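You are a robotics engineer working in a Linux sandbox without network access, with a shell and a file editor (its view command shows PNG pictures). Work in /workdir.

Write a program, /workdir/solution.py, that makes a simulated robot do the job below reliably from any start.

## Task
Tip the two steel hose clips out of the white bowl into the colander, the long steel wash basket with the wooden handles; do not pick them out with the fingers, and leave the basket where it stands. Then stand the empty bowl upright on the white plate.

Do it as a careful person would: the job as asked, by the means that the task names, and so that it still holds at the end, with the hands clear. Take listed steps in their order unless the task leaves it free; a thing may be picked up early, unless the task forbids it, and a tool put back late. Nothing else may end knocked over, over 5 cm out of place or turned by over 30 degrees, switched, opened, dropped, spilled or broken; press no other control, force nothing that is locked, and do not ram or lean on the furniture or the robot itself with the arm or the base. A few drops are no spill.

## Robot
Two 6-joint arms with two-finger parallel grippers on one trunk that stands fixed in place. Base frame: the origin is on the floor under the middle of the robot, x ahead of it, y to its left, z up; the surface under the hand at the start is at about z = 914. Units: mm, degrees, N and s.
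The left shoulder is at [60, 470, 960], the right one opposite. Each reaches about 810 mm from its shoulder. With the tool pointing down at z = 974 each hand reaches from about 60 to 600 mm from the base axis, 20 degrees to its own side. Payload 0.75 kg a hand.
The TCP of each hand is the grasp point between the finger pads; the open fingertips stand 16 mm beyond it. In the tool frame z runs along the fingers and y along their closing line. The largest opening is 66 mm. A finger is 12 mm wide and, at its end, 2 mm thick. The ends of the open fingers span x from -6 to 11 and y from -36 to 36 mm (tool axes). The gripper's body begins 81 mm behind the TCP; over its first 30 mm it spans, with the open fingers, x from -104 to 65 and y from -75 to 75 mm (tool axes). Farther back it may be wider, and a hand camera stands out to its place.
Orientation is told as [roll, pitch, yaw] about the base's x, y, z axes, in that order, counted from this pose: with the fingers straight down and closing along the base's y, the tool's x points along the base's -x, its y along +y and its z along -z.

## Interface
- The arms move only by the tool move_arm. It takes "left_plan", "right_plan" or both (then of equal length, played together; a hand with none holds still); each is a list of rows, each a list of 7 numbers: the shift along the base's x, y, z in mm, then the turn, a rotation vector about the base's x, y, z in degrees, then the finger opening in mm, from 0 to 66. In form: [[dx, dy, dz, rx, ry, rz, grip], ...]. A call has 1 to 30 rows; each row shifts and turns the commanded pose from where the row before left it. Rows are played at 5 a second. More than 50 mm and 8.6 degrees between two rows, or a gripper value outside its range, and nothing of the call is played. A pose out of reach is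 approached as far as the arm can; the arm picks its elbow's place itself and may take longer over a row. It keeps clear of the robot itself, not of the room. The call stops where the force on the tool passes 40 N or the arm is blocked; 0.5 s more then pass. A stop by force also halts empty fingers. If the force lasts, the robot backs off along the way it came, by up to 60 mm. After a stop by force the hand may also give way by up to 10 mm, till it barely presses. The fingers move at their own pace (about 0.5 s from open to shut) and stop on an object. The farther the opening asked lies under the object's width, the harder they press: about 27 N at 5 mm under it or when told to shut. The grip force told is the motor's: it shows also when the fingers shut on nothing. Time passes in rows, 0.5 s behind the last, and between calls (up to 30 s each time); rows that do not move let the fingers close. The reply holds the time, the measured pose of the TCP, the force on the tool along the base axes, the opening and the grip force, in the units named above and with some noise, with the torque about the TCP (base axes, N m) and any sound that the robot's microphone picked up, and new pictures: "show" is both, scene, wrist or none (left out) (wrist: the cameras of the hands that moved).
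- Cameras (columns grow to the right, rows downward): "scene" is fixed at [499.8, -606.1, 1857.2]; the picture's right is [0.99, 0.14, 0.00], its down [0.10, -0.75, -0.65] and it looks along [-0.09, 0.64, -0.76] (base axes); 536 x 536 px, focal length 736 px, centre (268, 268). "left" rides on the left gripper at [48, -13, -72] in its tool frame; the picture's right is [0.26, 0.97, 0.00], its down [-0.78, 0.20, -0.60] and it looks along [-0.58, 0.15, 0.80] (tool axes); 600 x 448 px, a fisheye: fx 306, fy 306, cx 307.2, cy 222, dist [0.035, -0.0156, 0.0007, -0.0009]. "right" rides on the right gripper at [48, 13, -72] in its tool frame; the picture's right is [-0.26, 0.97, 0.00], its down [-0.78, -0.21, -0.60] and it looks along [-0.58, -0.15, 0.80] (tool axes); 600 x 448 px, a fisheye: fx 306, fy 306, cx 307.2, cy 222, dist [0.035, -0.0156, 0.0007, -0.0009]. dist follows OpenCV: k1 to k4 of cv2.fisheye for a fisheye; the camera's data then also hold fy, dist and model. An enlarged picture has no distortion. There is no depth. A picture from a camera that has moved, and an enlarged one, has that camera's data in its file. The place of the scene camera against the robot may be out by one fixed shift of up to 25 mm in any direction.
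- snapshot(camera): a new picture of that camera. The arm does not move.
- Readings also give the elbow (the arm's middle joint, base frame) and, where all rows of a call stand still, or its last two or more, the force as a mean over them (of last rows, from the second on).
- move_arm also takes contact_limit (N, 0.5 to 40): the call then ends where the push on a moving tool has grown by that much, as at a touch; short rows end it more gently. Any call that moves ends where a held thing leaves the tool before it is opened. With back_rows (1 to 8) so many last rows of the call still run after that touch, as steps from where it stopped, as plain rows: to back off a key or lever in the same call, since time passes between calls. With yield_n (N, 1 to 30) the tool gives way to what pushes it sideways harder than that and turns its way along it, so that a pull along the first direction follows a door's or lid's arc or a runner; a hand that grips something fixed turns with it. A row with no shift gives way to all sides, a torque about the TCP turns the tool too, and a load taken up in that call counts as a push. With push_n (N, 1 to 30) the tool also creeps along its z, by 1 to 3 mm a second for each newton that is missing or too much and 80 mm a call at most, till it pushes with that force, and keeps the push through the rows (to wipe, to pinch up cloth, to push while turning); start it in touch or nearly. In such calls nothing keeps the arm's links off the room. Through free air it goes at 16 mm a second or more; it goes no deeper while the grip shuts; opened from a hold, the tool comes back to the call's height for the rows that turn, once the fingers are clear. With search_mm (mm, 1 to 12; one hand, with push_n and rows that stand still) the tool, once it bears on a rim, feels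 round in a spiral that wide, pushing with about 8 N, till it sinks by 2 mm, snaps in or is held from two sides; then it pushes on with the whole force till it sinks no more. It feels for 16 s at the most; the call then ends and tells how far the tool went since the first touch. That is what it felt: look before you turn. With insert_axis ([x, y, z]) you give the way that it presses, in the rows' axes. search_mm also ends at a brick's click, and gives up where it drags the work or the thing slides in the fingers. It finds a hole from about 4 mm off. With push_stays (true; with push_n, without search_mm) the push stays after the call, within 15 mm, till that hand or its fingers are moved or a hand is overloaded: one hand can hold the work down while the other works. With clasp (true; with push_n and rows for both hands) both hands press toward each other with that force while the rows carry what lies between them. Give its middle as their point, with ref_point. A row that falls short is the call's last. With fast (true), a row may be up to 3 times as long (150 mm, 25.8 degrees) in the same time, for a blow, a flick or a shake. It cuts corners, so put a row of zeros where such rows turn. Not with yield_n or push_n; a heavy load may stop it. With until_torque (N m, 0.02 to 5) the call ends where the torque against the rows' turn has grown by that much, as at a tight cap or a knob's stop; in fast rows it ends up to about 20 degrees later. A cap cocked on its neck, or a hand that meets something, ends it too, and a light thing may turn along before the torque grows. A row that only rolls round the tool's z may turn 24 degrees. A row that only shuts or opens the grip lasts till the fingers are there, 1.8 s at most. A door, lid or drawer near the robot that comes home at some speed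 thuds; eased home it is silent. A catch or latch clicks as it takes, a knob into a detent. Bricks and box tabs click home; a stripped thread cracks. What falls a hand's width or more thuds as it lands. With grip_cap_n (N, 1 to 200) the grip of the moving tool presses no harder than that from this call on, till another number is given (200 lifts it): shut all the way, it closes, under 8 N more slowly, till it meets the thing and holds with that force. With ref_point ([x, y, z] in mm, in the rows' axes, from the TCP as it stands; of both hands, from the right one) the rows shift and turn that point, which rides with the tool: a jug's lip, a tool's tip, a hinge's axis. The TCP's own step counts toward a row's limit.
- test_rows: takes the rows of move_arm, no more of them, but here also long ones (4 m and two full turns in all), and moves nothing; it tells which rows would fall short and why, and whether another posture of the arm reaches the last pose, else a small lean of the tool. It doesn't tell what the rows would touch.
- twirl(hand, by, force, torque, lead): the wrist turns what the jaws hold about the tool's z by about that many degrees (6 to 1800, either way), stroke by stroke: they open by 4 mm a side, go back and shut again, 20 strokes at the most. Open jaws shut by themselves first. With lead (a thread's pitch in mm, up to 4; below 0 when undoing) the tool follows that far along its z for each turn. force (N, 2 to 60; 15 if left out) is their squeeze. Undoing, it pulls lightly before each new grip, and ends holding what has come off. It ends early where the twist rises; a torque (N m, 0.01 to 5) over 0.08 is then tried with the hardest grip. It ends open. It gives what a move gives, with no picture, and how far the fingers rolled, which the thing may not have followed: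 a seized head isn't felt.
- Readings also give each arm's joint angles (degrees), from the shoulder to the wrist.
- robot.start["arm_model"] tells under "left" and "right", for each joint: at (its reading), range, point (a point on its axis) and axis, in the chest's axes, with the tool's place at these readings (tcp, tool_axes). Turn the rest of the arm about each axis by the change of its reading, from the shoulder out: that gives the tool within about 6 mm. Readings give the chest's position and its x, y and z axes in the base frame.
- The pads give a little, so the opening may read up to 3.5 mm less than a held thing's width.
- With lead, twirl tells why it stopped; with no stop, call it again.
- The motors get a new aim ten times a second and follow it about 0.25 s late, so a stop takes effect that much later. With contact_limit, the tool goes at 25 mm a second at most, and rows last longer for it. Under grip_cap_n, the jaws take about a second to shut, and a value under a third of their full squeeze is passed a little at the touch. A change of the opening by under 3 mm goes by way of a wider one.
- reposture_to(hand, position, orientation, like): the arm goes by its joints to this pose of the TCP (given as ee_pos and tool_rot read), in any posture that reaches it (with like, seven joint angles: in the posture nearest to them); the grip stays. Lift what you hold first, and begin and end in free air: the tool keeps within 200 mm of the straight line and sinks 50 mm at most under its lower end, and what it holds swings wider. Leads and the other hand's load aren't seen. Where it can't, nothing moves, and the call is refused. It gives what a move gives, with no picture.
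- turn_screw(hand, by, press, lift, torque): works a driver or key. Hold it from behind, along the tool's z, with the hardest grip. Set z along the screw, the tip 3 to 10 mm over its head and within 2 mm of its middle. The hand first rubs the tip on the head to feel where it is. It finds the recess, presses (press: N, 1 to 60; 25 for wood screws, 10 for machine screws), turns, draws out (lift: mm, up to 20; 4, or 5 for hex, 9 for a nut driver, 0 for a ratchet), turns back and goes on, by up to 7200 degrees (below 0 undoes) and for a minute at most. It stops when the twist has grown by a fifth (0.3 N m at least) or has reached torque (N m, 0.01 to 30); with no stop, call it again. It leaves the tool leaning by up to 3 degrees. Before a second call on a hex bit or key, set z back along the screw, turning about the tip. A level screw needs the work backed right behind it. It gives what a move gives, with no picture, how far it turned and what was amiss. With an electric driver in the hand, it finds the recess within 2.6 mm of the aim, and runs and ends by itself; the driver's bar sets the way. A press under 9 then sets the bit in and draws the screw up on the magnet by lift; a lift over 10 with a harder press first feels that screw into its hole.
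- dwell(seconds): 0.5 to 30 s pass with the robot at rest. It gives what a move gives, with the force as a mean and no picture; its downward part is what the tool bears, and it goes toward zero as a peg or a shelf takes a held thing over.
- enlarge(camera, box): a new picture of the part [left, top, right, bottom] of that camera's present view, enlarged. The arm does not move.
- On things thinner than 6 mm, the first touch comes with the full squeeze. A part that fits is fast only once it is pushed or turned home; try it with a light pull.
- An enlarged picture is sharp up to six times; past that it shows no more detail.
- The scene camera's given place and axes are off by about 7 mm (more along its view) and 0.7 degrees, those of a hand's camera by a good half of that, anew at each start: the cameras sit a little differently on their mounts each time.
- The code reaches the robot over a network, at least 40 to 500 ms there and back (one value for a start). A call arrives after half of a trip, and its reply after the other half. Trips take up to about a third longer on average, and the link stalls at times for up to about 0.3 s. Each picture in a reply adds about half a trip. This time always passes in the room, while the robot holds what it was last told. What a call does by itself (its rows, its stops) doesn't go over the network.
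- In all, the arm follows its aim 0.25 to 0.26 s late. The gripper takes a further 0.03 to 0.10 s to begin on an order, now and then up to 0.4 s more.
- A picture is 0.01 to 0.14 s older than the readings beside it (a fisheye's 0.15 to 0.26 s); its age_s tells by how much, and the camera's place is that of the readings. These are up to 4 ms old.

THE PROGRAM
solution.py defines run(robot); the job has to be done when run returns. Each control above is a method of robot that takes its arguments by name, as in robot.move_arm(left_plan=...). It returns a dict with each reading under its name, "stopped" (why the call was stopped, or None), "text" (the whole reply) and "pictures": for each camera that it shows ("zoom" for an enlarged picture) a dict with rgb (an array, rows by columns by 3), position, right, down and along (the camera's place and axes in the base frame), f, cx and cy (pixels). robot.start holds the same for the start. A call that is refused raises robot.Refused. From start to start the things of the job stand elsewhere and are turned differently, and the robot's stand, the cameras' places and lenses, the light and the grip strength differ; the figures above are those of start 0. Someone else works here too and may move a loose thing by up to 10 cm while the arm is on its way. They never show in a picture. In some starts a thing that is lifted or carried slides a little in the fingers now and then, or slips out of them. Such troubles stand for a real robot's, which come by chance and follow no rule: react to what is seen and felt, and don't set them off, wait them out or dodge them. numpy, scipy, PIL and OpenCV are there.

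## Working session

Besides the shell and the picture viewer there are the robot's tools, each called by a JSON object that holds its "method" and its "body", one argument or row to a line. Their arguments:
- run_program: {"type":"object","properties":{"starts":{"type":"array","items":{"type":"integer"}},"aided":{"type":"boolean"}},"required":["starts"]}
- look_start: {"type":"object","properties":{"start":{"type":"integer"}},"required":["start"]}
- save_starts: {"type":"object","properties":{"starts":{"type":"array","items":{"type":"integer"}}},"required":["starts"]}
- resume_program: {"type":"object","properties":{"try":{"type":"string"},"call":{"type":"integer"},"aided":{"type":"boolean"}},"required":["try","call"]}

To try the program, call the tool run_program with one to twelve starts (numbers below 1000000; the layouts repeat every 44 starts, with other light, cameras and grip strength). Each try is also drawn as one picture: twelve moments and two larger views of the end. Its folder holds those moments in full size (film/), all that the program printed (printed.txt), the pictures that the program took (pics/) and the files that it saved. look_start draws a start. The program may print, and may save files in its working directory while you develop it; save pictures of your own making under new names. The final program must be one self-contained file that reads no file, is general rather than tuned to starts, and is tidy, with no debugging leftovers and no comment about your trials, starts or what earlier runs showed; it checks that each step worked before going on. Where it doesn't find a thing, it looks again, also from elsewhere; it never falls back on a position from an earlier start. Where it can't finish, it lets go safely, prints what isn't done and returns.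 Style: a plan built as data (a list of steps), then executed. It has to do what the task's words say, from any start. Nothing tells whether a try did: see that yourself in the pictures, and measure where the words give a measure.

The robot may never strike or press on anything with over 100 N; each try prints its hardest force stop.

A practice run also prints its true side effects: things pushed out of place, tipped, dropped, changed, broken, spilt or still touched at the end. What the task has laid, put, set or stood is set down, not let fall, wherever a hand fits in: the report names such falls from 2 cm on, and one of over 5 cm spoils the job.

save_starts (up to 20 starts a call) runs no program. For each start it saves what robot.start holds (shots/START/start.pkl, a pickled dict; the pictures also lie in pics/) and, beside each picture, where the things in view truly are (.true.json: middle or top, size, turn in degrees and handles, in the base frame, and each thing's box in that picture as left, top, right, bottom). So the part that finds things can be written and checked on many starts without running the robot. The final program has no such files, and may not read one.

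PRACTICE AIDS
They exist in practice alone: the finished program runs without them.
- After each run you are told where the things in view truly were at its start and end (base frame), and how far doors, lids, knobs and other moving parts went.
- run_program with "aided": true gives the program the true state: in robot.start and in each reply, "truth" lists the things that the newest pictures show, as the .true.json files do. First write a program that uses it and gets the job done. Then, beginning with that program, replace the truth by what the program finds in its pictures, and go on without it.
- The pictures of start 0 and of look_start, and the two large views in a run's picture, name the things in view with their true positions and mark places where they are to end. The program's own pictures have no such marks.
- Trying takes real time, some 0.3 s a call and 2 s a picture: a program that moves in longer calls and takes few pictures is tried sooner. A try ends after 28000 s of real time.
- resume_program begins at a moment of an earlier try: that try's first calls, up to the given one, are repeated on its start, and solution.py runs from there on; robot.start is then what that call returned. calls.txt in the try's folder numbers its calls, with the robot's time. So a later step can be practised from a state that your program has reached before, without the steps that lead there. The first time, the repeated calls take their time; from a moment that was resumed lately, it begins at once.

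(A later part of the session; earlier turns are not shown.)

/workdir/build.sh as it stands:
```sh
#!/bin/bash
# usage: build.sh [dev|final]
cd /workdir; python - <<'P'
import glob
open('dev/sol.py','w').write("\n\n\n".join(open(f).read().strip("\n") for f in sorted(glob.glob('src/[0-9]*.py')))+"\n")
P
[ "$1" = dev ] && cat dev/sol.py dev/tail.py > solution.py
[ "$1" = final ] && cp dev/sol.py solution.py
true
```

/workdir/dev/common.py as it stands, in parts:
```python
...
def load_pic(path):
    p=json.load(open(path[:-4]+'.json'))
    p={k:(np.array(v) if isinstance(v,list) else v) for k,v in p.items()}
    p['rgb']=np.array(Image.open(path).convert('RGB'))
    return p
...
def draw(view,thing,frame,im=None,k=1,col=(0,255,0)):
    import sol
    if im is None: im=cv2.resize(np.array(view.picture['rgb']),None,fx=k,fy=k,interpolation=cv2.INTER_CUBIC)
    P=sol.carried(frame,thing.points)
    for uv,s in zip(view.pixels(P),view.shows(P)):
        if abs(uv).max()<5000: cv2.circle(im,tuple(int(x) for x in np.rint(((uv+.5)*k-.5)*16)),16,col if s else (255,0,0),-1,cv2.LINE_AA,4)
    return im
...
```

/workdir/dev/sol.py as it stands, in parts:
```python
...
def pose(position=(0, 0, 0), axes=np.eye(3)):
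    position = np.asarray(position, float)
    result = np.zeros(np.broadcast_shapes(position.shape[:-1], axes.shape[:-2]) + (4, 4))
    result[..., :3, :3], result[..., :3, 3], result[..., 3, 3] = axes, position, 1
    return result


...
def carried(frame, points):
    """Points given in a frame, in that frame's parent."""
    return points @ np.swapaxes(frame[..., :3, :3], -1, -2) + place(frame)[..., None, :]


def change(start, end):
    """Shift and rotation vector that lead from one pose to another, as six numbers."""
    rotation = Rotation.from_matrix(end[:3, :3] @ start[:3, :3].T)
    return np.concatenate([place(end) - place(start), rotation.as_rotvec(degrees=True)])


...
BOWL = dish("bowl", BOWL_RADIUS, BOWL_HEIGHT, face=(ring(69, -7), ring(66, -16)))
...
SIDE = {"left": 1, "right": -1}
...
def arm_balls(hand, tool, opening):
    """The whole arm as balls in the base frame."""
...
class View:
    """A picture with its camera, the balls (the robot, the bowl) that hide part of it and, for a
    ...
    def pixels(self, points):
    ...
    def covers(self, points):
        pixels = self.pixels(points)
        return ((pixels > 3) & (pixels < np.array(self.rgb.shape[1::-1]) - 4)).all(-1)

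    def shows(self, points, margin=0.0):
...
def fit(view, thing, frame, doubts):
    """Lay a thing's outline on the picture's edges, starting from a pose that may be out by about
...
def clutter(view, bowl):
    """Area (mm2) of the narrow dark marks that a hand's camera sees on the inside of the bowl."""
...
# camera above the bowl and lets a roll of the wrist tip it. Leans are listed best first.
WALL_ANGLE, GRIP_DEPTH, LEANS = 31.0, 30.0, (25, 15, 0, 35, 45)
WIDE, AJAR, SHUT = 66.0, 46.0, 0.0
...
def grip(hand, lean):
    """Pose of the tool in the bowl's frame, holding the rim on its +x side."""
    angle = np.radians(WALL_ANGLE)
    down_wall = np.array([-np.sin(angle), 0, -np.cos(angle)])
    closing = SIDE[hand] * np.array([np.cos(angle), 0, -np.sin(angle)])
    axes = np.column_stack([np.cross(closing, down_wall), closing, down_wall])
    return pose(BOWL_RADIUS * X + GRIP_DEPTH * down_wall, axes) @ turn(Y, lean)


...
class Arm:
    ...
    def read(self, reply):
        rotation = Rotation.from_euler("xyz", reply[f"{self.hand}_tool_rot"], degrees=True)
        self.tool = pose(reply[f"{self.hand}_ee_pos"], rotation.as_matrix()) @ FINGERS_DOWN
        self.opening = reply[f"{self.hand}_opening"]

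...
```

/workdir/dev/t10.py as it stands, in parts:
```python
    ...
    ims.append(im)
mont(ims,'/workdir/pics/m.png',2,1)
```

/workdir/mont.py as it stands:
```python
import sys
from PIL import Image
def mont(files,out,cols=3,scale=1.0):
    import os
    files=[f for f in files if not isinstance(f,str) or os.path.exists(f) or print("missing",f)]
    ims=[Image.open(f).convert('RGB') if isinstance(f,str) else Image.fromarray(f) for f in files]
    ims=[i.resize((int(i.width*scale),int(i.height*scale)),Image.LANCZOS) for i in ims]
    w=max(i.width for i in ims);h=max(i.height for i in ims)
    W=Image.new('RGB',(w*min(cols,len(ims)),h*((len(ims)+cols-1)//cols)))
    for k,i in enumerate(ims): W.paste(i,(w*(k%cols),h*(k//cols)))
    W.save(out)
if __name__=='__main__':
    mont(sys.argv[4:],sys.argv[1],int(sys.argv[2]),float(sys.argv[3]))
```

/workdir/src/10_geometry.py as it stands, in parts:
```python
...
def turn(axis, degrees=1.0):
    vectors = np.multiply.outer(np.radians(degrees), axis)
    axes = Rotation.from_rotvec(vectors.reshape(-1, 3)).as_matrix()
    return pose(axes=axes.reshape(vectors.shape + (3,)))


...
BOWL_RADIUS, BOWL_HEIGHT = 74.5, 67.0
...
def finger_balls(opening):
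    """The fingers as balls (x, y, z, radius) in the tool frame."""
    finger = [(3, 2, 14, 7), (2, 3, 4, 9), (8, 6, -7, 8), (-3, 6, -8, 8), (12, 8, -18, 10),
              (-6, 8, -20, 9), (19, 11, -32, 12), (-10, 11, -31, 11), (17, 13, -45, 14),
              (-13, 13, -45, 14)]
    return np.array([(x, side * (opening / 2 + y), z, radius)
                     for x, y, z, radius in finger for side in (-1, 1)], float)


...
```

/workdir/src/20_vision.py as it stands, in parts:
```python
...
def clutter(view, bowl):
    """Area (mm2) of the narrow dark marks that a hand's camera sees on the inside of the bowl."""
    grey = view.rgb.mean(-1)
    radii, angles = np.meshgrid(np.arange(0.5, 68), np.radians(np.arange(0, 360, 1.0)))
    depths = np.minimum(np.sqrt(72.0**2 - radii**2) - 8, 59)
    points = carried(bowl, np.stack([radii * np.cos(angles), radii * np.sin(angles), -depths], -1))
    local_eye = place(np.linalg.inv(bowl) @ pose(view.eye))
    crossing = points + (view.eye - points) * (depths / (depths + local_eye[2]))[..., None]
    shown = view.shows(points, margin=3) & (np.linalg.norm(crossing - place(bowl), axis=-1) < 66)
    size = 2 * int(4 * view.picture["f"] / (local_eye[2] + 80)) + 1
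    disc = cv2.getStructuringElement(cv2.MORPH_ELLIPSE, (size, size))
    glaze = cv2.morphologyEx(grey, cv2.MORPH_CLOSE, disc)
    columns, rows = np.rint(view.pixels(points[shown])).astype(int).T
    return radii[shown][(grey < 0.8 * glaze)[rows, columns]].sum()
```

```bash
cd /workdir && cat $(ls -d runs/*_start0 | tail -1)/log.txt
```

```text
SURVEY 0.0
  see 2 bowl scene OK [542. 118. 981.] z -0 sl 0 sup 0.97 sh 1.00 True err [22. 18.]
  see 3 plate scene OK [435. 377. 933.] z 18 sl 0 sup 0.94 sh 1.00 True err [21. 20.]
  see 3 basket scene OK [ 495.  -75. 1000.] z 4 sl 0 sup 0.53 sh 1.00 True err [17. 14.] yaw -2.0
CALIBRATE 0.0
  mv 4 l [ 450.  157. 1094.] e [-4.  2. -4.] q [ 480.   -8.   53. -112.] F 17 op 65.9 B [520. 100. 948.] 0
  see 5 bowl wrist OK [524. 100. 983.] z -2 sl 3 sup 0.96 sh 0.96 True err [4. 0.]
  clutter 5 14475
  see 7 bowl scene OK [542. 118. 981.] z 2 sl 0 sup 0.96 sh 1.00 True err [22. 18.]
PLAN [('grasp', 'left', 25), ('lift', 'left'), ('pour', 'left'), ('stand_on_plate', 'left'), ('release', 'left'), ('park', 'left')]
GRASP 9.6
  mv 8 l [ 446.  158. 1094.] e [-3.  0. -3.] q [484. -21.  58. -89.] F 8 op 65.9 B [520. 100. 948.] 0
  see 9 bowl wrist OK [521. 101. 981.] z -2 sl 2 sup 0.93 sh 0.88 True err [1. 1.]
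  clutter 9 17561
  see 10 basket scene OK [ 478.  -96. 1000.] z 5 sl 0 sup 0.63 sh 1.00 True err [-0. -7.] yaw -2.1
  mv 11 l [ 455.  142. 1029.] e [-1.  2.  2.] q [460. -24.  46. -85.] F 8 op 65.9 B [520. 100. 948.] 0
  see 12 bowl wrist OK [522. 100. 982.] z -2 sl 2 sup 0.95 sh 0.82 True err [ 2. -0.]
  clutter 12 28291
  mv 13 l [467. 119. 955.] e [-0. -1. -1.] q [450. -30.  36. -78.] F 6 op 46.1 B [520. 100. 948.] 0
  held 14 (array([ 60.,   0., -28.]), array([-1.,  1., -2.]), 'tilt 3') sup 0.89 sh 0.46
  mv 15 l [466. 118. 952.] e [-1. -1. -4.] q [449. -30.  35. -77.] F 8 op 10.2 B [525. 101. 949.] 2
  held 16 None sup 0.20 sh 0.43
  clutter 16 6185
LIFT 28.5
  mv 17 l [466. 121. 998.] e [ -1.  -2. -37.] q [477. -24.  47. -86.] F 14 op 10.2 B [525. 103. 992.] 2
  held 18 None sup 0.17 sh 0.42
  clutter 18 5222
POUR 31.6
  see 19 basket scene OK [ 478.  -96. 1000.] z 3 sl 0 sup 0.64 sh 1.00 True err [ 0. -7.] yaw -2.1
  mv 20 l [ 327.  -64. 1086.] e [ -0.  -1. -15.] q [ 556.   -8.   61. -113.] F 30 op 10.2 B [ 381.  -94. 1084.] 2
  held 21 None sup 0.01 sh 0.36
  clutter 21 6371
  see 22 basket scene OK [ 478.  -97. 1000.] z 4 sl 0 sup 0.60 sh 0.82 True err [-0. -8.] yaw -2.1
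  mv 23 l [ 321.  -70. 1108.] e [  1.  -3. -10.] q [ 549.  -60.   66. -108.] F 4 op 10.2 B [ 361. -105. 1072.] 51
  held 24 None sup 0.03 sh 0.36
  clutter 24 14288
  mv 25 l [ 344.  -60. 1132.] e [  1.  -4. -13.] q [ 521. -111.   76. -107.] F 3 op 10.2 B [ 348. -112. 1086.] 105
  held 26 None sup -0.07 sh 0.37
  clutter 26 1388
  mv 27 l [ 345.  -60. 1131.] e [  2.  -4. -13.] q [ 521. -111.   76. -107.] F 4 op 10.2 B [ 348. -112. 1085.] 105
  held 28 None sup -0.04 sh 0.37
  clutter 28 766
  mv 29 l [ 331.  -69. 1062.] e [  4.  -6. -40.] q [ 558.   -8.   61. -112.] F 24 op 10.2 B [ 385. -100. 1057.] 2
  held 30 None sup 0.14 sh 0.38
  clutter 30 128
PRINT Setback: something is still in the bowl
PUT_ASIDE 61.6
  mv 31 l [ 330.  -66. 1020.] e [  3.  -3. -38.] q [ 537.   -9.   53. -111.] F 29 op 10.2 B [ 384.  -97. 1015.] 2
STAND_ON_COUNTER 64.3
  mv 32 l [ 363.  132. 1048.] e [  3.  -3. -23.] q [436. -29.  55. -75.] F 20 op 10.2 B [ 417.  100. 1041.] 2
  held 33 None sup 0.16 sh 0.50
  clutter 33 0
  mv 34 l [359. 135. 977.] e [-2. -0. -4.] q [388. -38.  41. -62.] F 6 op 10.2 B [413. 103. 972.] 1
   ! 35 stopped in row 11 (left hand): the force on the tool changed by as much as was asked; the commanded pose now lies on the row's line, as far along as the tool got None
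  mv 35 l [360. 134. 952.] e [-1. -1. 19.] q [377. -42.  37. -57.] F 1 op 10.2 B [414. 102. 949.] 2
RELEASE 75.9
  mv 36 l [360. 135. 952.] e [ 0.  1. -1.] q [377. -41.  37. -58.] F 3 op 46.1 B [414. 101. 948.] 0
  mv 37 l [ 356.  154. 1013.] e [  1.  -1. -11.] q [397. -33.  48. -67.] F 10 op 46.1 B [414. 101. 948.] 0
  mv 38 l [ 354.  173. 1085.] e [  3.  -2. -10.] q [430. -30.  61. -73.] F 9 op 65.9 B [414. 101. 948.] 0
  see 39 bowl wrist OK [415. 101. 983.] z 0 sl 2 sup 0.90 sh 0.88 True err [1. 0.]
  clutter 39 0
  mv 40 l [ 305.  467. 1158.] e [ 5. -2. -0.] q [471.  -1. 110.  -1.] F 9 op 65.9 B [414. 101. 948.] 0
SURVEY 86.0
  see 42 bowl scene OK [416. 101. 981.] z 11 sl 0 sup 0.95 sh 1.00 True err [2. 0.]
  see 43 plate scene OK [417. 361. 933.] z 13 sl 0 sup 0.94 sh 1.00 True err [3. 4.]
  see 43 basket scene OK [ 478.  -90. 1000.] z 5 sl 0 sup 0.52 sh 1.00 True err [-0. -1.] yaw -2.0
PLAN [('grasp', 'left', 25), ('lift', 'left'), ('pour', 'left'), ('stand_on_plate', 'left'), ('release', 'left'), ('park', 'left')]
GRASP 86.0
  mv 44 l [ 360.  178. 1103.] e [2. 1. 6.] q [438. -30.  63. -73.] F 7 op 65.9 B [414. 101. 948.] 0
  see 45 bowl wrist OK [415. 100. 983.] z 0 sl 2 sup 0.94 sh 0.91 True err [ 1. -1.]
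  clutter 45 0
  see 46 basket scene OK [ 478.  -91. 1000.] z 5 sl 0 sup 0.51 sh 1.00 True err [-0. -2.] yaw -2.1
  mv 47 l [ 365.  156. 1037.] e [3. 1. 8.] q [408. -33.  50. -67.] F 7 op 65.9 B [414. 101. 948.] 0
  see 48 bowl wrist OK [415. 100. 983.] z 0 sl 2 sup 0.96 sh 0.84 True err [ 1. -1.]
  clutter 48 0
  mv 49 l [366. 134. 958.] e [-1. -0.  1.] q [382. -41.  38. -57.] F 6 op 46.1 B [414. 101. 948.] 0
  held 50 (array([ 65.,  -0., -22.]), array([-0.,  1., -2.]), 'tilt 3') sup 0.92 sh 0.47
  mv 51 l [365. 134. 954.] e [-2.  0. -4.] q [381. -42.  37. -57.] F 3 op 10.2 B [420. 102. 949.] 2
  held 52 None sup 0.01 sh 0.42
  clutter 52 131
LIFT 112.0
  mv 53 l [ 365.  143. 1008.] e [ -2.  -1. -27.] q [411. -33.  49. -68.] F 14 op 10.2 B [ 420.  110. 1001.] 1
  held 54 None sup -0.04 sh 0.38
  clutter 54 0
POUR 115.0
  see 55 basket scene OK [ 478.  -96. 1000.] z 5 sl 0 sup 0.65 sh 1.00 True err [-0. -7.] yaw -2.0
  mv 56 l [ 326.  -64. 1086.] e [ -1.  -1. -15.] q [ 555.   -8.   60. -113.] F 29 op 10.2 B [ 381.  -96. 1084.] 2
  held 57 None sup -0.00 sh 0.38
  clutter 57 132
  see 58 basket scene OK [ 478.  -97. 1000.] z 5 sl 0 sup 0.60 sh 0.83 True err [-0. -8.] yaw -2.1
  mv 59 l [ 320.  -70. 1107.] e [  0.  -3. -11.] q [ 548.  -60.   65. -108.] F 8 op 10.2 B [ 361. -106. 1070.] 49
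  held 60 None sup 0.14 sh 0.33
  clutter 60 1484
  mv 61 l [ 348.  -58. 1136.] e [  0.  -4. -11.] q [ 513. -118.   77. -108.] F 5 op 10.2 B [ 348. -113. 1091.] 111
  held 62 None sup -0.15 sh 0.38
  clutter 62 3558
  mv 63 l [ 348.  -58. 1135.] e [  0.  -4. -12.] q [ 513. -118.   77. -108.] F 2 op 10.2 B [ 347. -114. 1090.] 111
  held 64 None sup 0.01 sh 0.33
  clutter 64 1967
  mv 65 l [ 329.  -70. 1062.] e [  2.  -7. -40.] q [ 557.   -8.   61. -113.] F 26 op 10.2 B [ 385. -101. 1057.] 0
  held 66 None sup 0.19 sh 0.43
  clutter 66 314
PRINT Setback: something is still in the bowl
PUT_ASIDE 146.0
  mv 67 l [ 328.  -68. 1020.] e [  1.  -4. -38.] q [ 536.   -9.   52. -112.] F 29 op 10.2 B [ 383.  -98. 1015.] 0
STAND_ON_COUNTER 148.8
  mv 68 l [ 361.  130. 1048.] e [  1.  -5. -22.] q [435. -29.  54. -76.] F 19 op 10.2 B [ 417.   97. 1042.] 0
  held 69 None sup 0.04 sh 0.36
  clutter 69 0
  mv 70 l [357. 134. 977.] e [-4. -1. -3.] q [386. -38.  40. -63.] F 5 op 10.2 B [412. 101. 972.] 2
   ! 71 stopped in row 11 (left hand): the force on the tool changed by as much as was asked; the commanded pose now lies on the row's line, as far along as the tool got None
  mv 71 l [360. 134. 953.] e [-1. -1. 20.] q [376. -42.  36. -57.] F 4 op 10.2 B [415. 101. 950.] 3
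RELEASE 160.1
  mv 72 l [360. 134. 953.] e [-0.  0.  0.] q [376. -42.  37. -57.] F 3 op 46.4 B [416. 100. 948.] 0
  mv 73 l [ 355.  155. 1013.] e [  0.  -0. -12.] q [396. -34.  48. -66.] F 10 op 46.4 B [416. 100. 948.] 0
  mv 74 l [ 352.  174. 1085.] e [  2.  -2. -11.] q [427. -30.  61. -72.] F 9 op 65.9 B [416. 100. 948.] 0
  see 75 bowl wrist OK [416. 101. 982.] z -0 sl 2 sup 0.90 sh 0.88 True err [0. 1.]
  clutter 75 0
  mv 76 l [ 304.  468. 1158.] e [ 4. -1.  0.] q [471.  -1. 110.   0.] F 9 op 65.9 B [416. 100. 948.] 0
SURVEY 170.5
  see 78 bowl scene OK [418. 100. 981.] z 10 sl 0 sup 0.96 sh 1.00 True err [2. 0.]
  see 79 plate scene OK [418. 361. 933.] z 12 sl 0 sup 0.94 sh 1.00 True err [4. 4.]
  see 79 basket scene OK [ 478.  -90. 1000.] z 4 sl 0 sup 0.54 sh 1.00 True err [ 0. -1.] yaw -1.9
PLAN [('grasp', 'left', 25), ('lift', 'left'), ('pour', 'left'), ('stand_on_plate', 'left'), ('release', 'left'), ('park', 'left')]
GRASP 170.5
  mv 80 l [ 361.  176. 1104.] e [1. 1. 6.] q [438. -30.  62. -72.] F 5 op 65.9 B [416. 100. 948.] 0
  see 81 bowl wrist OK [416. 100. 982.] z 0 sl 2 sup 0.93 sh 0.92 True err [0. 0.]
  clutter 81 0
  see 82 basket scene OK [ 478.  -91. 1000.] z 5 sl 0 sup 0.52 sh 1.00 True err [-0. -2.] yaw -2.0
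  mv 83 l [ 364.  155. 1036.] e [1. 1. 8.] q [406. -34.  50. -66.] F 8 op 65.9 B [416. 100. 948.] 0
  see 84 bowl wrist OK [417.  99. 983.] z 0 sl 2 sup 0.96 sh 0.84 True err [ 1. -1.]
  clutter 84 0
  mv 85 l [369. 134. 956.] e [ 0.  1. -1.] q [385. -41.  38. -57.] F 7 op 46.1 B [416. 100. 948.] 0
  held 86 (array([ 60.,  -0., -28.]), array([-2.,  2., -1.]), 'tilt 3') sup 0.83 sh 0.44
  mv 87 l [368. 135. 952.] e [-1.  2. -5.] q [384. -41.  38. -57.] F 4 op 9.6 B [421. 102. 950.] 3
  held 88 None sup -0.10 sh 0.34
  clutter 88 0
LIFT 193.9
  mv 89 l [ 368.  143. 1008.] e [ -1.   1. -28.] q [413. -32.  50. -69.] F 13 op 9.6 B [ 420.  110. 1003.] 3
  held 90 None sup -0.05 sh 0.37
  clutter 90 0
POUR 197.0
  see 91 basket scene OK [ 478.  -96. 1000.] z 4 sl 0 sup 0.65 sh 1.00 True err [-0. -7.] yaw -2.0
  mv 92 l [ 328.  -62. 1086.] e [  1.   1. -16.] q [ 555.   -8.   60. -113.] F 29 op 9.6 B [ 381.  -94. 1085.] 4
  held 93 None sup -0.09 sh 0.37
  clutter 93 260
  see 94 basket scene OK [ 478.  -96. 1000.] z 3 sl 0 sup 0.60 sh 0.83 True err [ 0. -7.] yaw -2.0
  mv 95 l [ 321.  -67. 1107.] e [  1.  -1. -11.] q [ 548.  -60.   66. -108.] F 4 op 9.6 B [ 362. -103. 1073.] 52
  held 96 None sup 0.26 sh 0.33
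  clutter 96 1994
  mv 98 l [ 356.  -53. 1134.] e [  3.  -3. -13.] q [ 509. -125.   80. -109.] F 3 op 9.6 B [ 353. -110. 1094.] 122
  held 99 None sup 0.07 sh 0.38
  clutter 99 3255
  mv 100 l [ 356.  -54. 1134.] e [  2.  -3. -14.] q [ 509. -125.   80. -109.] F 3 op 9.6 B [ 352. -110. 1093.] 122
  held 101 None sup 0.02 sh 0.34
  clutter 101 3376
  mv 102 l [ 331.  -67. 1061.] e [  4.  -4. -41.] q [ 556.   -8.   61. -113.] F 33 op 9.6 B [ 384.  -99. 1058.] 2
  held 103 None sup -0.06 sh 0.39
  clutter 103 0
STAND_ON_PLATE 229.3
  see 105 plate scene OK [417. 362. 933.] z 19 sl 0 sup 0.93 sh 0.96 True err [3. 5.]
  mv 106 l [ 431.  350. 1027.] e [-3.  2. -8.] q [421. -40.  75. -33.] F 14 op 9.6 B [ 481.  314. 1021.] 3
  held 107 None sup 0.17 sh 0.39
  clutter 107 4838
  see 108 plate wrist OK [399. 348. 944.] z 9 sl 5 sup 0.83 sh 0.42 True err [-15.  -9.]
  mv 109 l [ 360.  391. 1023.] e [  4.   1. -12.] q [374. -39.  82. -22.] F 16 op 9.6 B [ 406.  352. 1016.] 4
  held 110 None sup -0.01 sh 0.44
  clutter 110 8160
  mv 111 l [357. 391. 983.] e [-0.  1. -3.] q [346. -40.  75. -16.] F 4 op 9.6 B [402. 352. 977.] 3
   ! 112 stopped in row 10 (left hand): the force on the tool changed by as much as was asked; the commanded pose now lies on the row's line, as far along as the tool got None
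  mv 112 l [357. 390. 961.] e [ 1.  0. 22.] q [334. -42.  71. -11.] F 4 op 9.6 B [402. 350. 956.] 3
  held 113 None sup -0.01 sh 0.38
  clutter 113 1410
  see 115 plate scene OK [418. 361. 933.] z 16 sl 0 sup 0.86 sh 0.67 True err [4. 4.]
RELEASE 247.3
  mv 116 l [357. 390. 962.] e [-0. -0.  0.] q [334. -42.  71. -11.] F 3 op 45.8 B [401. 349. 954.] 0
  mv 117 l [ 357.  410. 1024.] e [ 0. -1. -8.] q [373. -39.  85. -18.] F 9 op 45.8 B [401. 349. 954.] 0
  mv 118 l [ 358.  434. 1096.] e [ 3.  1. -7.] q [424. -39.  98. -23.] F 9 op 65.6 B [401. 349. 954.] 0
  see 119 bowl wrist OK [402. 347. 990.] z 11 sl 2 sup 0.85 sh 0.88 True err [ 1. -2.]
  clutter 119 0
  mv 120 l [ 304.  470. 1153.] e [ 4.  1. -5.] q [467.  -1. 109.   0.] F 8 op 65.6 B [401. 349. 954.] 0
SURVEY 258.6
  see 122 bowl scene OK [404. 362. 981.] z 6 sl 0 sup 0.94 sh 1.00 True err [ 3. 13.]
  see 123 plate scene OK [418. 360. 933.] z 13 sl 0 sup 0.94 sh 0.68 True err [4. 3.]
  see 123 basket scene OK [ 478.  -91. 1000.] z 4 sl 0 sup 0.53 sh 1.00 True err [-0. -2.] yaw -2.0
PRINT Done: the clips are tipped into the basket and the bowl stands on the plate.
END 258.6 real 642
```

```bash
cd /workdir/dev && cat >> common.py <<'E'
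def wrist_view(path,opening):
    import sol
    p=load_pic(path);h='left' if 'left' in path else 'right';s=sol.SIDE[h]
    CAM=sol.pose([48,-13*s,-72],sol.Rotation.from_matrix(np.array([[.256*s,.967,0],[-.78,.205*s,-.595],[-.575,.152*s,.803]]).T).as_matrix())
    tool=sol.pose(p['position'],np.array([p['right'],p['down'],p['along']]).T)@np.linalg.inv(CAM)
    return sol.View(p,sol.arm_balls(h,tool,opening),tool=tool)
def shade(v,im):
    U,V=np.meshgrid(np.arange(-1.1,1.1,.03),np.arange(-.8,.8,.03));t=np.hypot(U,V)+1e-9
    P=v.eye+300*np.stack([U/t*np.sin(t),V/t*np.sin(t),np.cos(t)],-1).reshape(-1,3)@v.axes
    for uv in v.pixels(P[v.covers(P)&~v.shows(P)]): cv2.circle(im,tuple(int(x) for x in uv),1,(0,128,255),-1)
    return im
E
cat > t12.py <<'E'
from common import *
from sol import *
import time
ims=[]
for n,op in ((14,46),(16,10),(30,10)):
    v=wrist_view(f'../runs/008_start0/pics/{n:03d}_left.png',op)
    g=v.tool@np.linalg.inv(grip('left',25));t=time.time()
    s=fit(v,BOWL,g,np.diag([8.0,8,8,5,5,5]));print(s[1:],change(g,s.pose),time.time()-t)
    ims.append(shade(v,draw(v,BOWL,s.pose,draw(v,BOWL,g,col=(255,255,0)))))
mont(ims,'/workdir/pics/m.png',3,0.9)
E
python t12.py; grep -v clutter ../runs/008_start1/log.txt | cut -c1-130 | head -24
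```

```text
(np.float64(0.11912795659658071), np.float64(0.30833333333333335)) [-7.97  7.86  5.44 -2.61  7.79  0.18] 0.04103875160217285
SURVEY 0.0
  see 2 bowl scene OK [664.  10. 981.] z 15 sl 0 sup 0.96 sh 1.00 True err [44. 10.]
  see 3 plate scene OK [572. 288. 933.] z 37 sl 0 sup 0.69 sh 1.00 True err [41. 14.]
  see 3 basket scene OK [ 638. -235. 1000.] z 34 sl 0 sup 0.49 sh 0.93 True err [44.  4.] yaw 16.4
CALIBRATE 0.0
  mv 4 l [ 530.   83. 1090.] e [-1.  2. -7.] q [ 568.   -6.   63. -115.] F 27 op 65.9 B [620.   0. 948.] 0
  see 5 bowl wrist OK [622.  11. 966.] z -17 sl 4 sup 0.90 sh 0.89 True err [ 2. 11.]
  see 7 bowl scene OK [665.  10. 981.] z 16 sl 0 sup 0.96 sh 1.00 True err [45. 10.]
PLAN [('grasp', 'right', 45), ('lift', 'right'), ('pour', 'right'), ('stand_on_counter', 'right', array([527.,  61., 981.])), ('re
GRASP 8.2
  mv 8 l [ 305.  468. 1156.] e [ 5. -2. -3.] q [467.  -0. 109.  -1.] F 14 op 65.9 B [620.   0. 948.] 0
  mv 9 r [ 528.  -16. 1077.] e [-1. -2. -9.] q [ 554.   -5.   41. -133.] F 25 op 65.9 B [620.   0. 948.] 0
  see 10 bowl wrist OK [610.  15. 976.] z 3 sl 7 sup 0.93 sh 0.82 True err [-10.  15.]
  see 11 basket scene OK [ 585. -235. 1000.] z 1 sl 0 sup 0.49 sh 1.00 True err [-9.  4.] yaw 16.3
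  mv 12 r [ 536.    9. 1013.] e [ 0. -1. -3.] q [ 548.   -4.   32. -134.] F 8 op 65.9 B [620.   0. 948.] 0
  see 13 bowl wrist OK [610.  19. 978.] z 4 sl 8 sup 0.94 sh 0.71 True err [-10.  19.]
   ! 14 stopped in row 2 (right hand): the force on the tool changed by as much as was asked; the commanded pose now lies on the r
  mv 14 r [535.  11. 999.] e [-17. -23.  47.] q [ 548.   -4.   32. -134.] F 5 op 46.0 B [620.   0. 948.] 0
PRINT Setback: the right arm did not arrive: stopped in row 2 (right hand): the force on the tool changed by as much as was asked;
  mv 15 r [ 535.   11. 1000.] e [ 0. -0.  0.] q [ 548.   -4.   32. -135.] F 6 op 46.0 B [620.   0. 948.] 0
  mv 16 r [ 516.  -10. 1068.] e [  2.   1. -10.] q [ 550.   -4.   41. -135.] F 11 op 46.0 B [620.   0. 948.] 0
  mv 17 r [ 305. -471. 1176.] e [ 5. -1. 18.] q [490.  -2. 116.   1.] F 11 op 65.9 B [620.   0. 948.] 0
SURVEY 34.9
  see 19 bowl scene OK [613.   1. 981.] z -15 sl 0 sup 0.96 sh 1.00 True err [-7.  1.]Traceback (most recent call last):
  File "/workdir/dev/t12.py", line 6, in <module>
    v=wrist_view(f'../runs/008_start0/pics/{n:03d}_left.png',op)
  File "/workdir/dev/common.py", line 45, in wrist_view
    p=load_pic(path);h='left' if 'left' in path else 'right';s=sol.SIDE[h]
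  File "/workdir/dev/common.py", line 12, in load_pic
    p=json.load(open(path[:-4]+'.json'))
                ~~~~^^^^^^^^^^^^^^^^^^^
FileNotFoundError: [Errno 2] No such file or directory: '../runs/008_start0/pics/016_left.json'
```

View /workdir/pics/m.png

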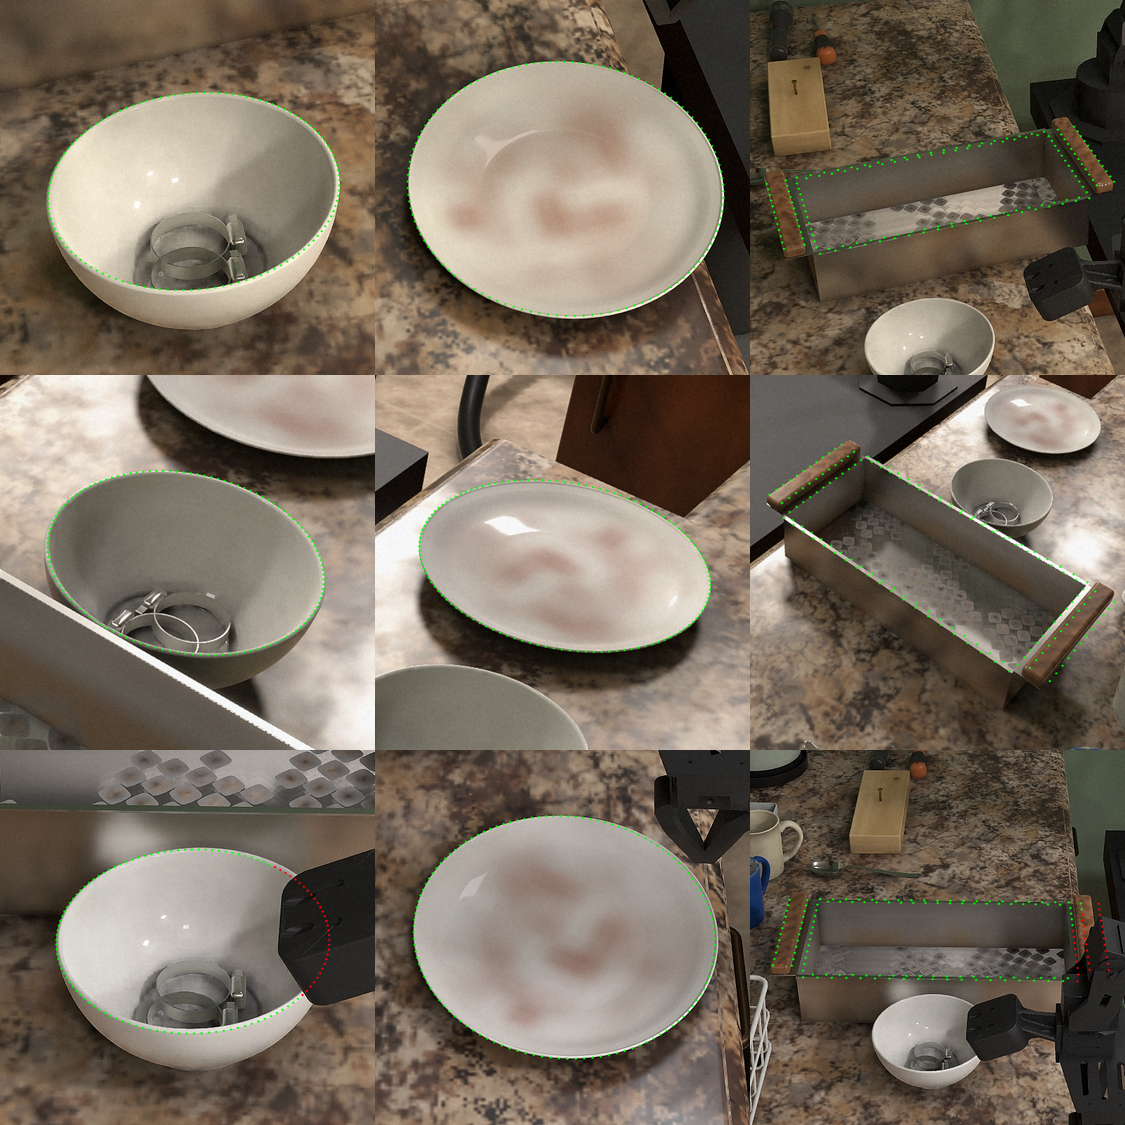

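```bash
cd /workdir/dev && ls ../runs/008_start0/pics | grep png | head -30 | tr '\n' ' '; sed -i 's/((14,46),(16,10),(30,10))/((NA,46),(NB,10),(NC,10))/' t12.py; L=($(ls ../runs/008_start0/pics | grep left.png | cut -c1-3 | sed 's/^0*//')); echo ${L[@]}; sed -i "s/NA/${L[3]}/;s/NB/${L[4]}/;s/NC/${L[10]}/" t12.py; python t12.py
```

```text
000_left.png 000_right.png 000_scene.png 001_scene.png 002_zoom.png 003_zoom.png 006_left.png 007_scene.png 008_zoom.png 011_left.png 012_scene.png 014_left.png 017_left.png 019_left.png 022_left.png 023_scene.png 026_left.png 027_scene.png 030_left.png 033_left.png 035_left.png 038_left.png 042_left.png 050_left.png 052_scene.png 053_zoom.png 054_zoom.png 057_left.png 058_scene.png 060_left.png 6 11 14 17 19 22 26 30 33 35 38 42 50 57 60 63 65 67 71 74 77 79 82 85 93 100 103 105 108 110 113 116 120 122 124 128 129 131 135 141
(np.float64(0.8849100076927329), np.float64(0.44166666666666665)) [ 2.94  1.81 -0.95 -0.67  2.46  0.02] 0.04335927963256836
(np.float64(0.5065325631035699), np.float64(0.6)) [ 2.96 13.64  3.78 -4.94  1.62  0.11] 0.033441781997680664
(np.float64(0.4965660095214844), np.float64(0.5)) [ 5.61  8.06  3.93 -3.21  1.84  0.21] 0.027364730834960938
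```

View /workdir/pics/m.png

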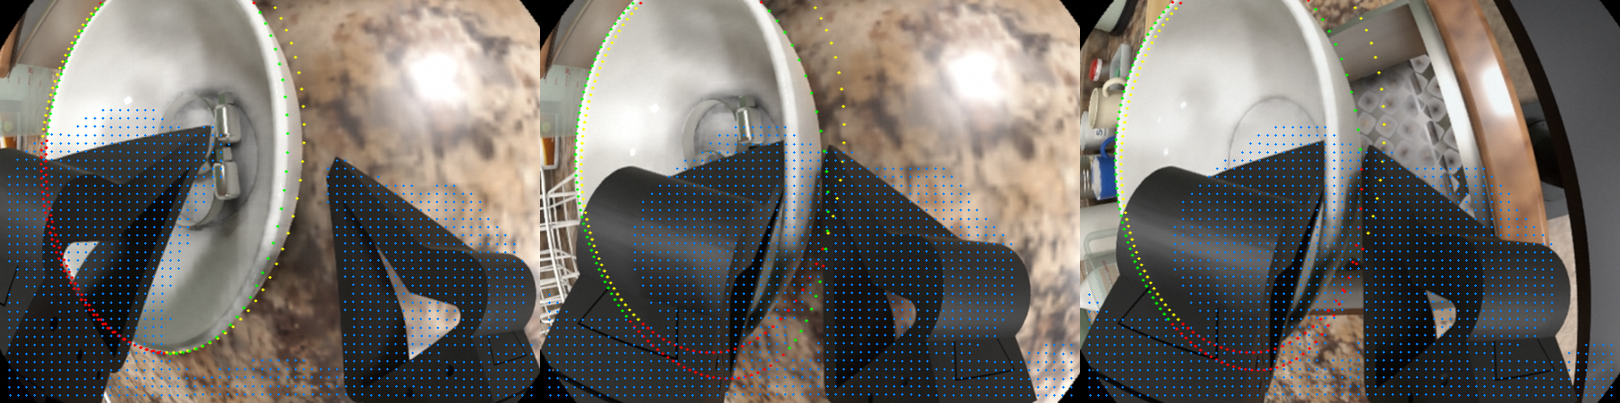

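```bash
cd /workdir && python - <<'E'
p='src/10_geometry.py';s=open(p).read()
s=s.replace("              (-13, 13, -45, 14)]","              (-13, 13, -45, 14), (21, 22, -39, 12)]")
open(p,'w').write(s)
p='src/30_planning.py';s=open(p).read()
s=s.replace('''    closing = SIDE[hand] * np.array([np.cos(angle), 0, -np.sin(angle)])
''','''    outward = np.array([np.cos(angle), 0, -np.sin(angle)])
    closing = SIDE[hand] * outward
''').replace("return pose(BOWL_RADIUS * X + GRIP_DEPTH * down_wall, axes) @ turn(Y, lean)","return pose(BOWL_RADIUS * X + GRIP_DEPTH * down_wall + WALL_BULGE * outward, axes) @ turn(Y, lean)")
s=s.replace("WALL_ANGLE, GRIP_DEPTH, LEANS = 31.0, 30.0,","WALL_ANGLE, WALL_BULGE = 31.0, 4.0\nGRIP_DEPTH, LEANS = 29.0,")
open(p,'w').write(s)
E
./build.sh; cd dev; cat > t12.py <<'E'
from common import *
from sol import *
import time
ims=[]
for n,op in ((17,46),(19,10),(26,10),(30,10),(33,10),(38,10),(42,10),(77,10),(129,10)):
    v=wrist_view(f'../runs/008_start0/pics/{n:03d}_left.png',op)
    g=v.tool@np.linalg.inv(grip('left',25));t=time.time()
    s=fit(v,BOWL,g,np.diag([2.5,2.5,2.5,7,7,7]));h=np.linalg.inv(v.tool)@s.pose;print(n,np.array(s[1:]),change(np.linalg.inv(grip('left',25)),h),clutter(v,s.pose))
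    ims.append(shade(v,draw(v,BOWL,s.pose,draw(v,BOWL,g,col=(255,255,0)))))
mont(ims,'/workdir/pics/m.png',3,0.8)
E
python t12.py
```

```text
17 [0.88 0.39] [-2.81  2.69 -0.11 -1.58  1.36 -1.59] 19396.0
19 [0.57 0.54] [-10.05   2.54  -5.69   2.68   5.07  -1.93] 1974.0
26 [0.38 0.52] [ 0.21 -1.02 -0.78  0.59  0.8  -0.25] 2572.0
30 [0.58 0.56] [-10.28   2.81  -7.42   2.01   4.45  -1.49] 529.5
33 [0.5  0.56] [-10.57   1.25  -2.15   3.8    2.84  -0.52] 36.5
38 [0.43 0.52] [-1.15 -2.52 -0.09  0.48  0.94 -0.49] 0.0
42 [0.32 0.53] [-0.15 -0.17 -0.19  1.35  0.92  0.01] 0.0
77 [0.51 0.54] [-9.57 -0.   -2.13  4.64  2.22  0.39] 0.0
129 [0.53 0.51] [-1.27 -5.33 -2.1   1.3   3.05 -1.48] 3880.5
```

View /workdir/pics/m.png

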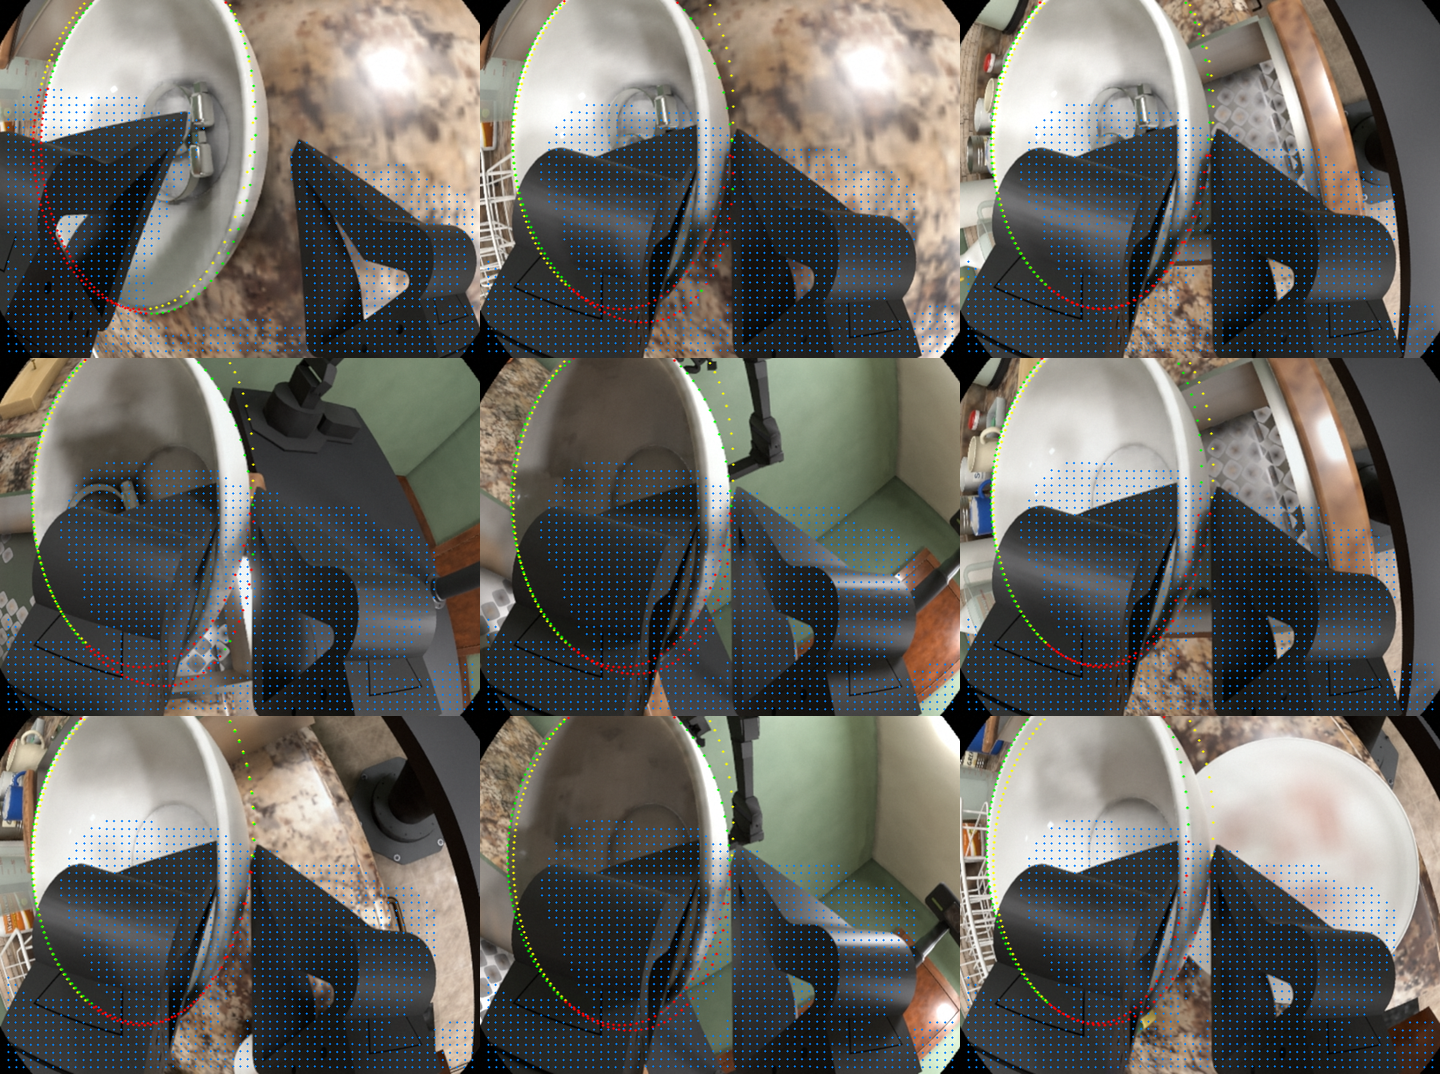

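```bash
cd /workdir/dev; cat > t13.py <<'E'
from common import *
from sol import *
from scipy.optimize import minimize
sets={10:(19,22,26,38,42,129,131),46:(17,63,103),66:(6,11,14,50,57,141)}
data=[]
for op,ns in sets.items():
    vs=[wrist_view(f'../runs/008_start0/pics/{n:03d}_left.png',op) for n in ns]
    st=np.array([v.rgb for v in vs]);m=(np.median(st.max(-1),0)<75)&(np.median(np.ptp(st,axis=-1),0)<14)
    m=cv2.morphologyEx(m.astype(np.uint8),cv2.MORPH_OPEN,np.ones((5,5)));m=cv2.morphologyEx(m,cv2.MORPH_CLOSE,np.ones((21,21)))
    v=vs[0];U,V=np.meshgrid(np.arange(-1.1,1.1,.015),np.arange(-.8,.8,.015));t=np.hypot(U,V)+1e-9
    P=v.eye+300*np.stack([U/t*np.sin(t),V/t*np.sin(t),np.cos(t)],-1).reshape(-1,3)@v.axes;P=P[v.covers(P)&(t.ravel()<1.05)]
    c,r=v.pixels(P).round().astype(int).T
    Ti=np.linalg.inv(v.tool);e=carried(Ti,v.eye[None])[0];D=(carried(Ti,P)-e)/300
    data.append((op,e,D,m[r,c]>0))
base=[(3, 2, 14, 7), (2, 3, 4, 9), (8, 6, -7, 8), (-3, 6, -8, 8), (12, 8, -18, 10),(-6, 8, -20, 9), (19, 11, -32, 12), (-10, 11, -31, 11), (17, 13, -45, 14),(-13, 13, -45, 14)]
x0=np.array(base+[(16,24,-42,10),(12,26,-58,12)],float)
def cost(x):
    f=x.reshape(-1,4);tot=0
    for op,e,D,m in data:
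        B=np.array([(a,s*(op/2+b),c,r) for a,b,c,r in f for s in(-1,1)]);C=B[:,:3]-e;n=np.linalg.norm(C,axis=1)
        ang=(np.arccos(np.clip(D@(C/n[:,None]).T,-1,1))-np.arcsin(B[:,3]/n)).min(1);p=1/(1+np.exp(np.clip(ang/.008,-30,30)))
        tot+=(6*(1-p)[m].sum()+p[~m].sum())/len(m)
    return tot+1e-4*((f-x0)**2).sum()
r=minimize(cost,x0.ravel(),method='L-BFGS-B',options=dict(maxiter=40));print(cost(x0.ravel()),r.fun);print([tuple(int(q) for q in b) for b in r.x.reshape(-1,4).round()])
E
python t13.py
```

```text
1.0306339656956085 0.5688457593254204
[(2, 3, 14, 8), (2, 5, 4, 11), (8, 7, -7, 9), (-4, 6, -8, 10), (9, 11, -19, 11), (-7, 8, -20, 11), (14, 8, -34, 11), (-14, 13, -31, 13), (15, 15, -44, 13), (-17, 20, -49, 19), (15, 27, -46, 12), (7, 24, -59, 13)]
```

```bash
cd /workdir && python - <<'E'
p='src/10_geometry.py';s=open(p).read()
a=s.index("    finger = [(3, 2");b=s.index("    return np.array([(x, side")
s=s[:a]+'''    finger = [(2, 3, 14, 8), (2, 5, 4, 10), (8, 7, -7, 9), (-4, 6, -8, 10), (9, 11, -19, 11),
              (-7, 8, -20, 11), (14, 8, -34, 11), (-14, 13, -31, 13), (15, 15, -44, 13),
              (-16, 19, -49, 18), (15, 27, -46, 12), (7, 24, -59, 13)]
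'''+s[b:]
open(p,'w').write(s)
p='src/20_vision.py';s=open(p).read()
s=s.replace("axis=-1) < 66)","axis=-1) < 58)").replace("    return radii[shown][(grey < 0.8 * glaze)[rows, columns]].sum()","    return np.radians(radii[shown][(grey < 0.8 * glaze)[rows, columns]].sum())")
open(p,'w').write(s)
E
./build.sh; cd dev; python t12.py
```

```text
17 [0.89 0.47] [-2.96  2.66 -0.14 -1.44  1.26 -1.48] 61.09525046606151
19 [0.67 0.44] [-10.16   2.77  -7.37   2.17   4.61  -1.83] 111.50035926365774
26 [0.94 0.34] [-6.15 -2.3  -5.43 -0.88  2.55 -1.95] 39.31354140117227
30 [0.75 0.44] [-10.29   2.02  -4.27   3.2    4.52  -1.24] 254.52136481833307
33 [0.62 0.44] [-10.3    1.    -1.82   3.86   3.01  -0.58] 10.742501546025098
38 [0.95 0.34] [-6.3  -1.98 -6.61 -1.22  2.33 -1.84] 0.0
42 [0.58 0.36] [-1.01 -0.32  0.52  1.9   1.17  0.03] 0.0
77 [0.66 0.42] [-9.42 -0.35 -1.21  4.76  1.96  0.65] 43.676864531158095
129 [0.88 0.34] [-0.45 -5.74 -0.75  1.56  2.74 -1.24] 27.54129559647052
```

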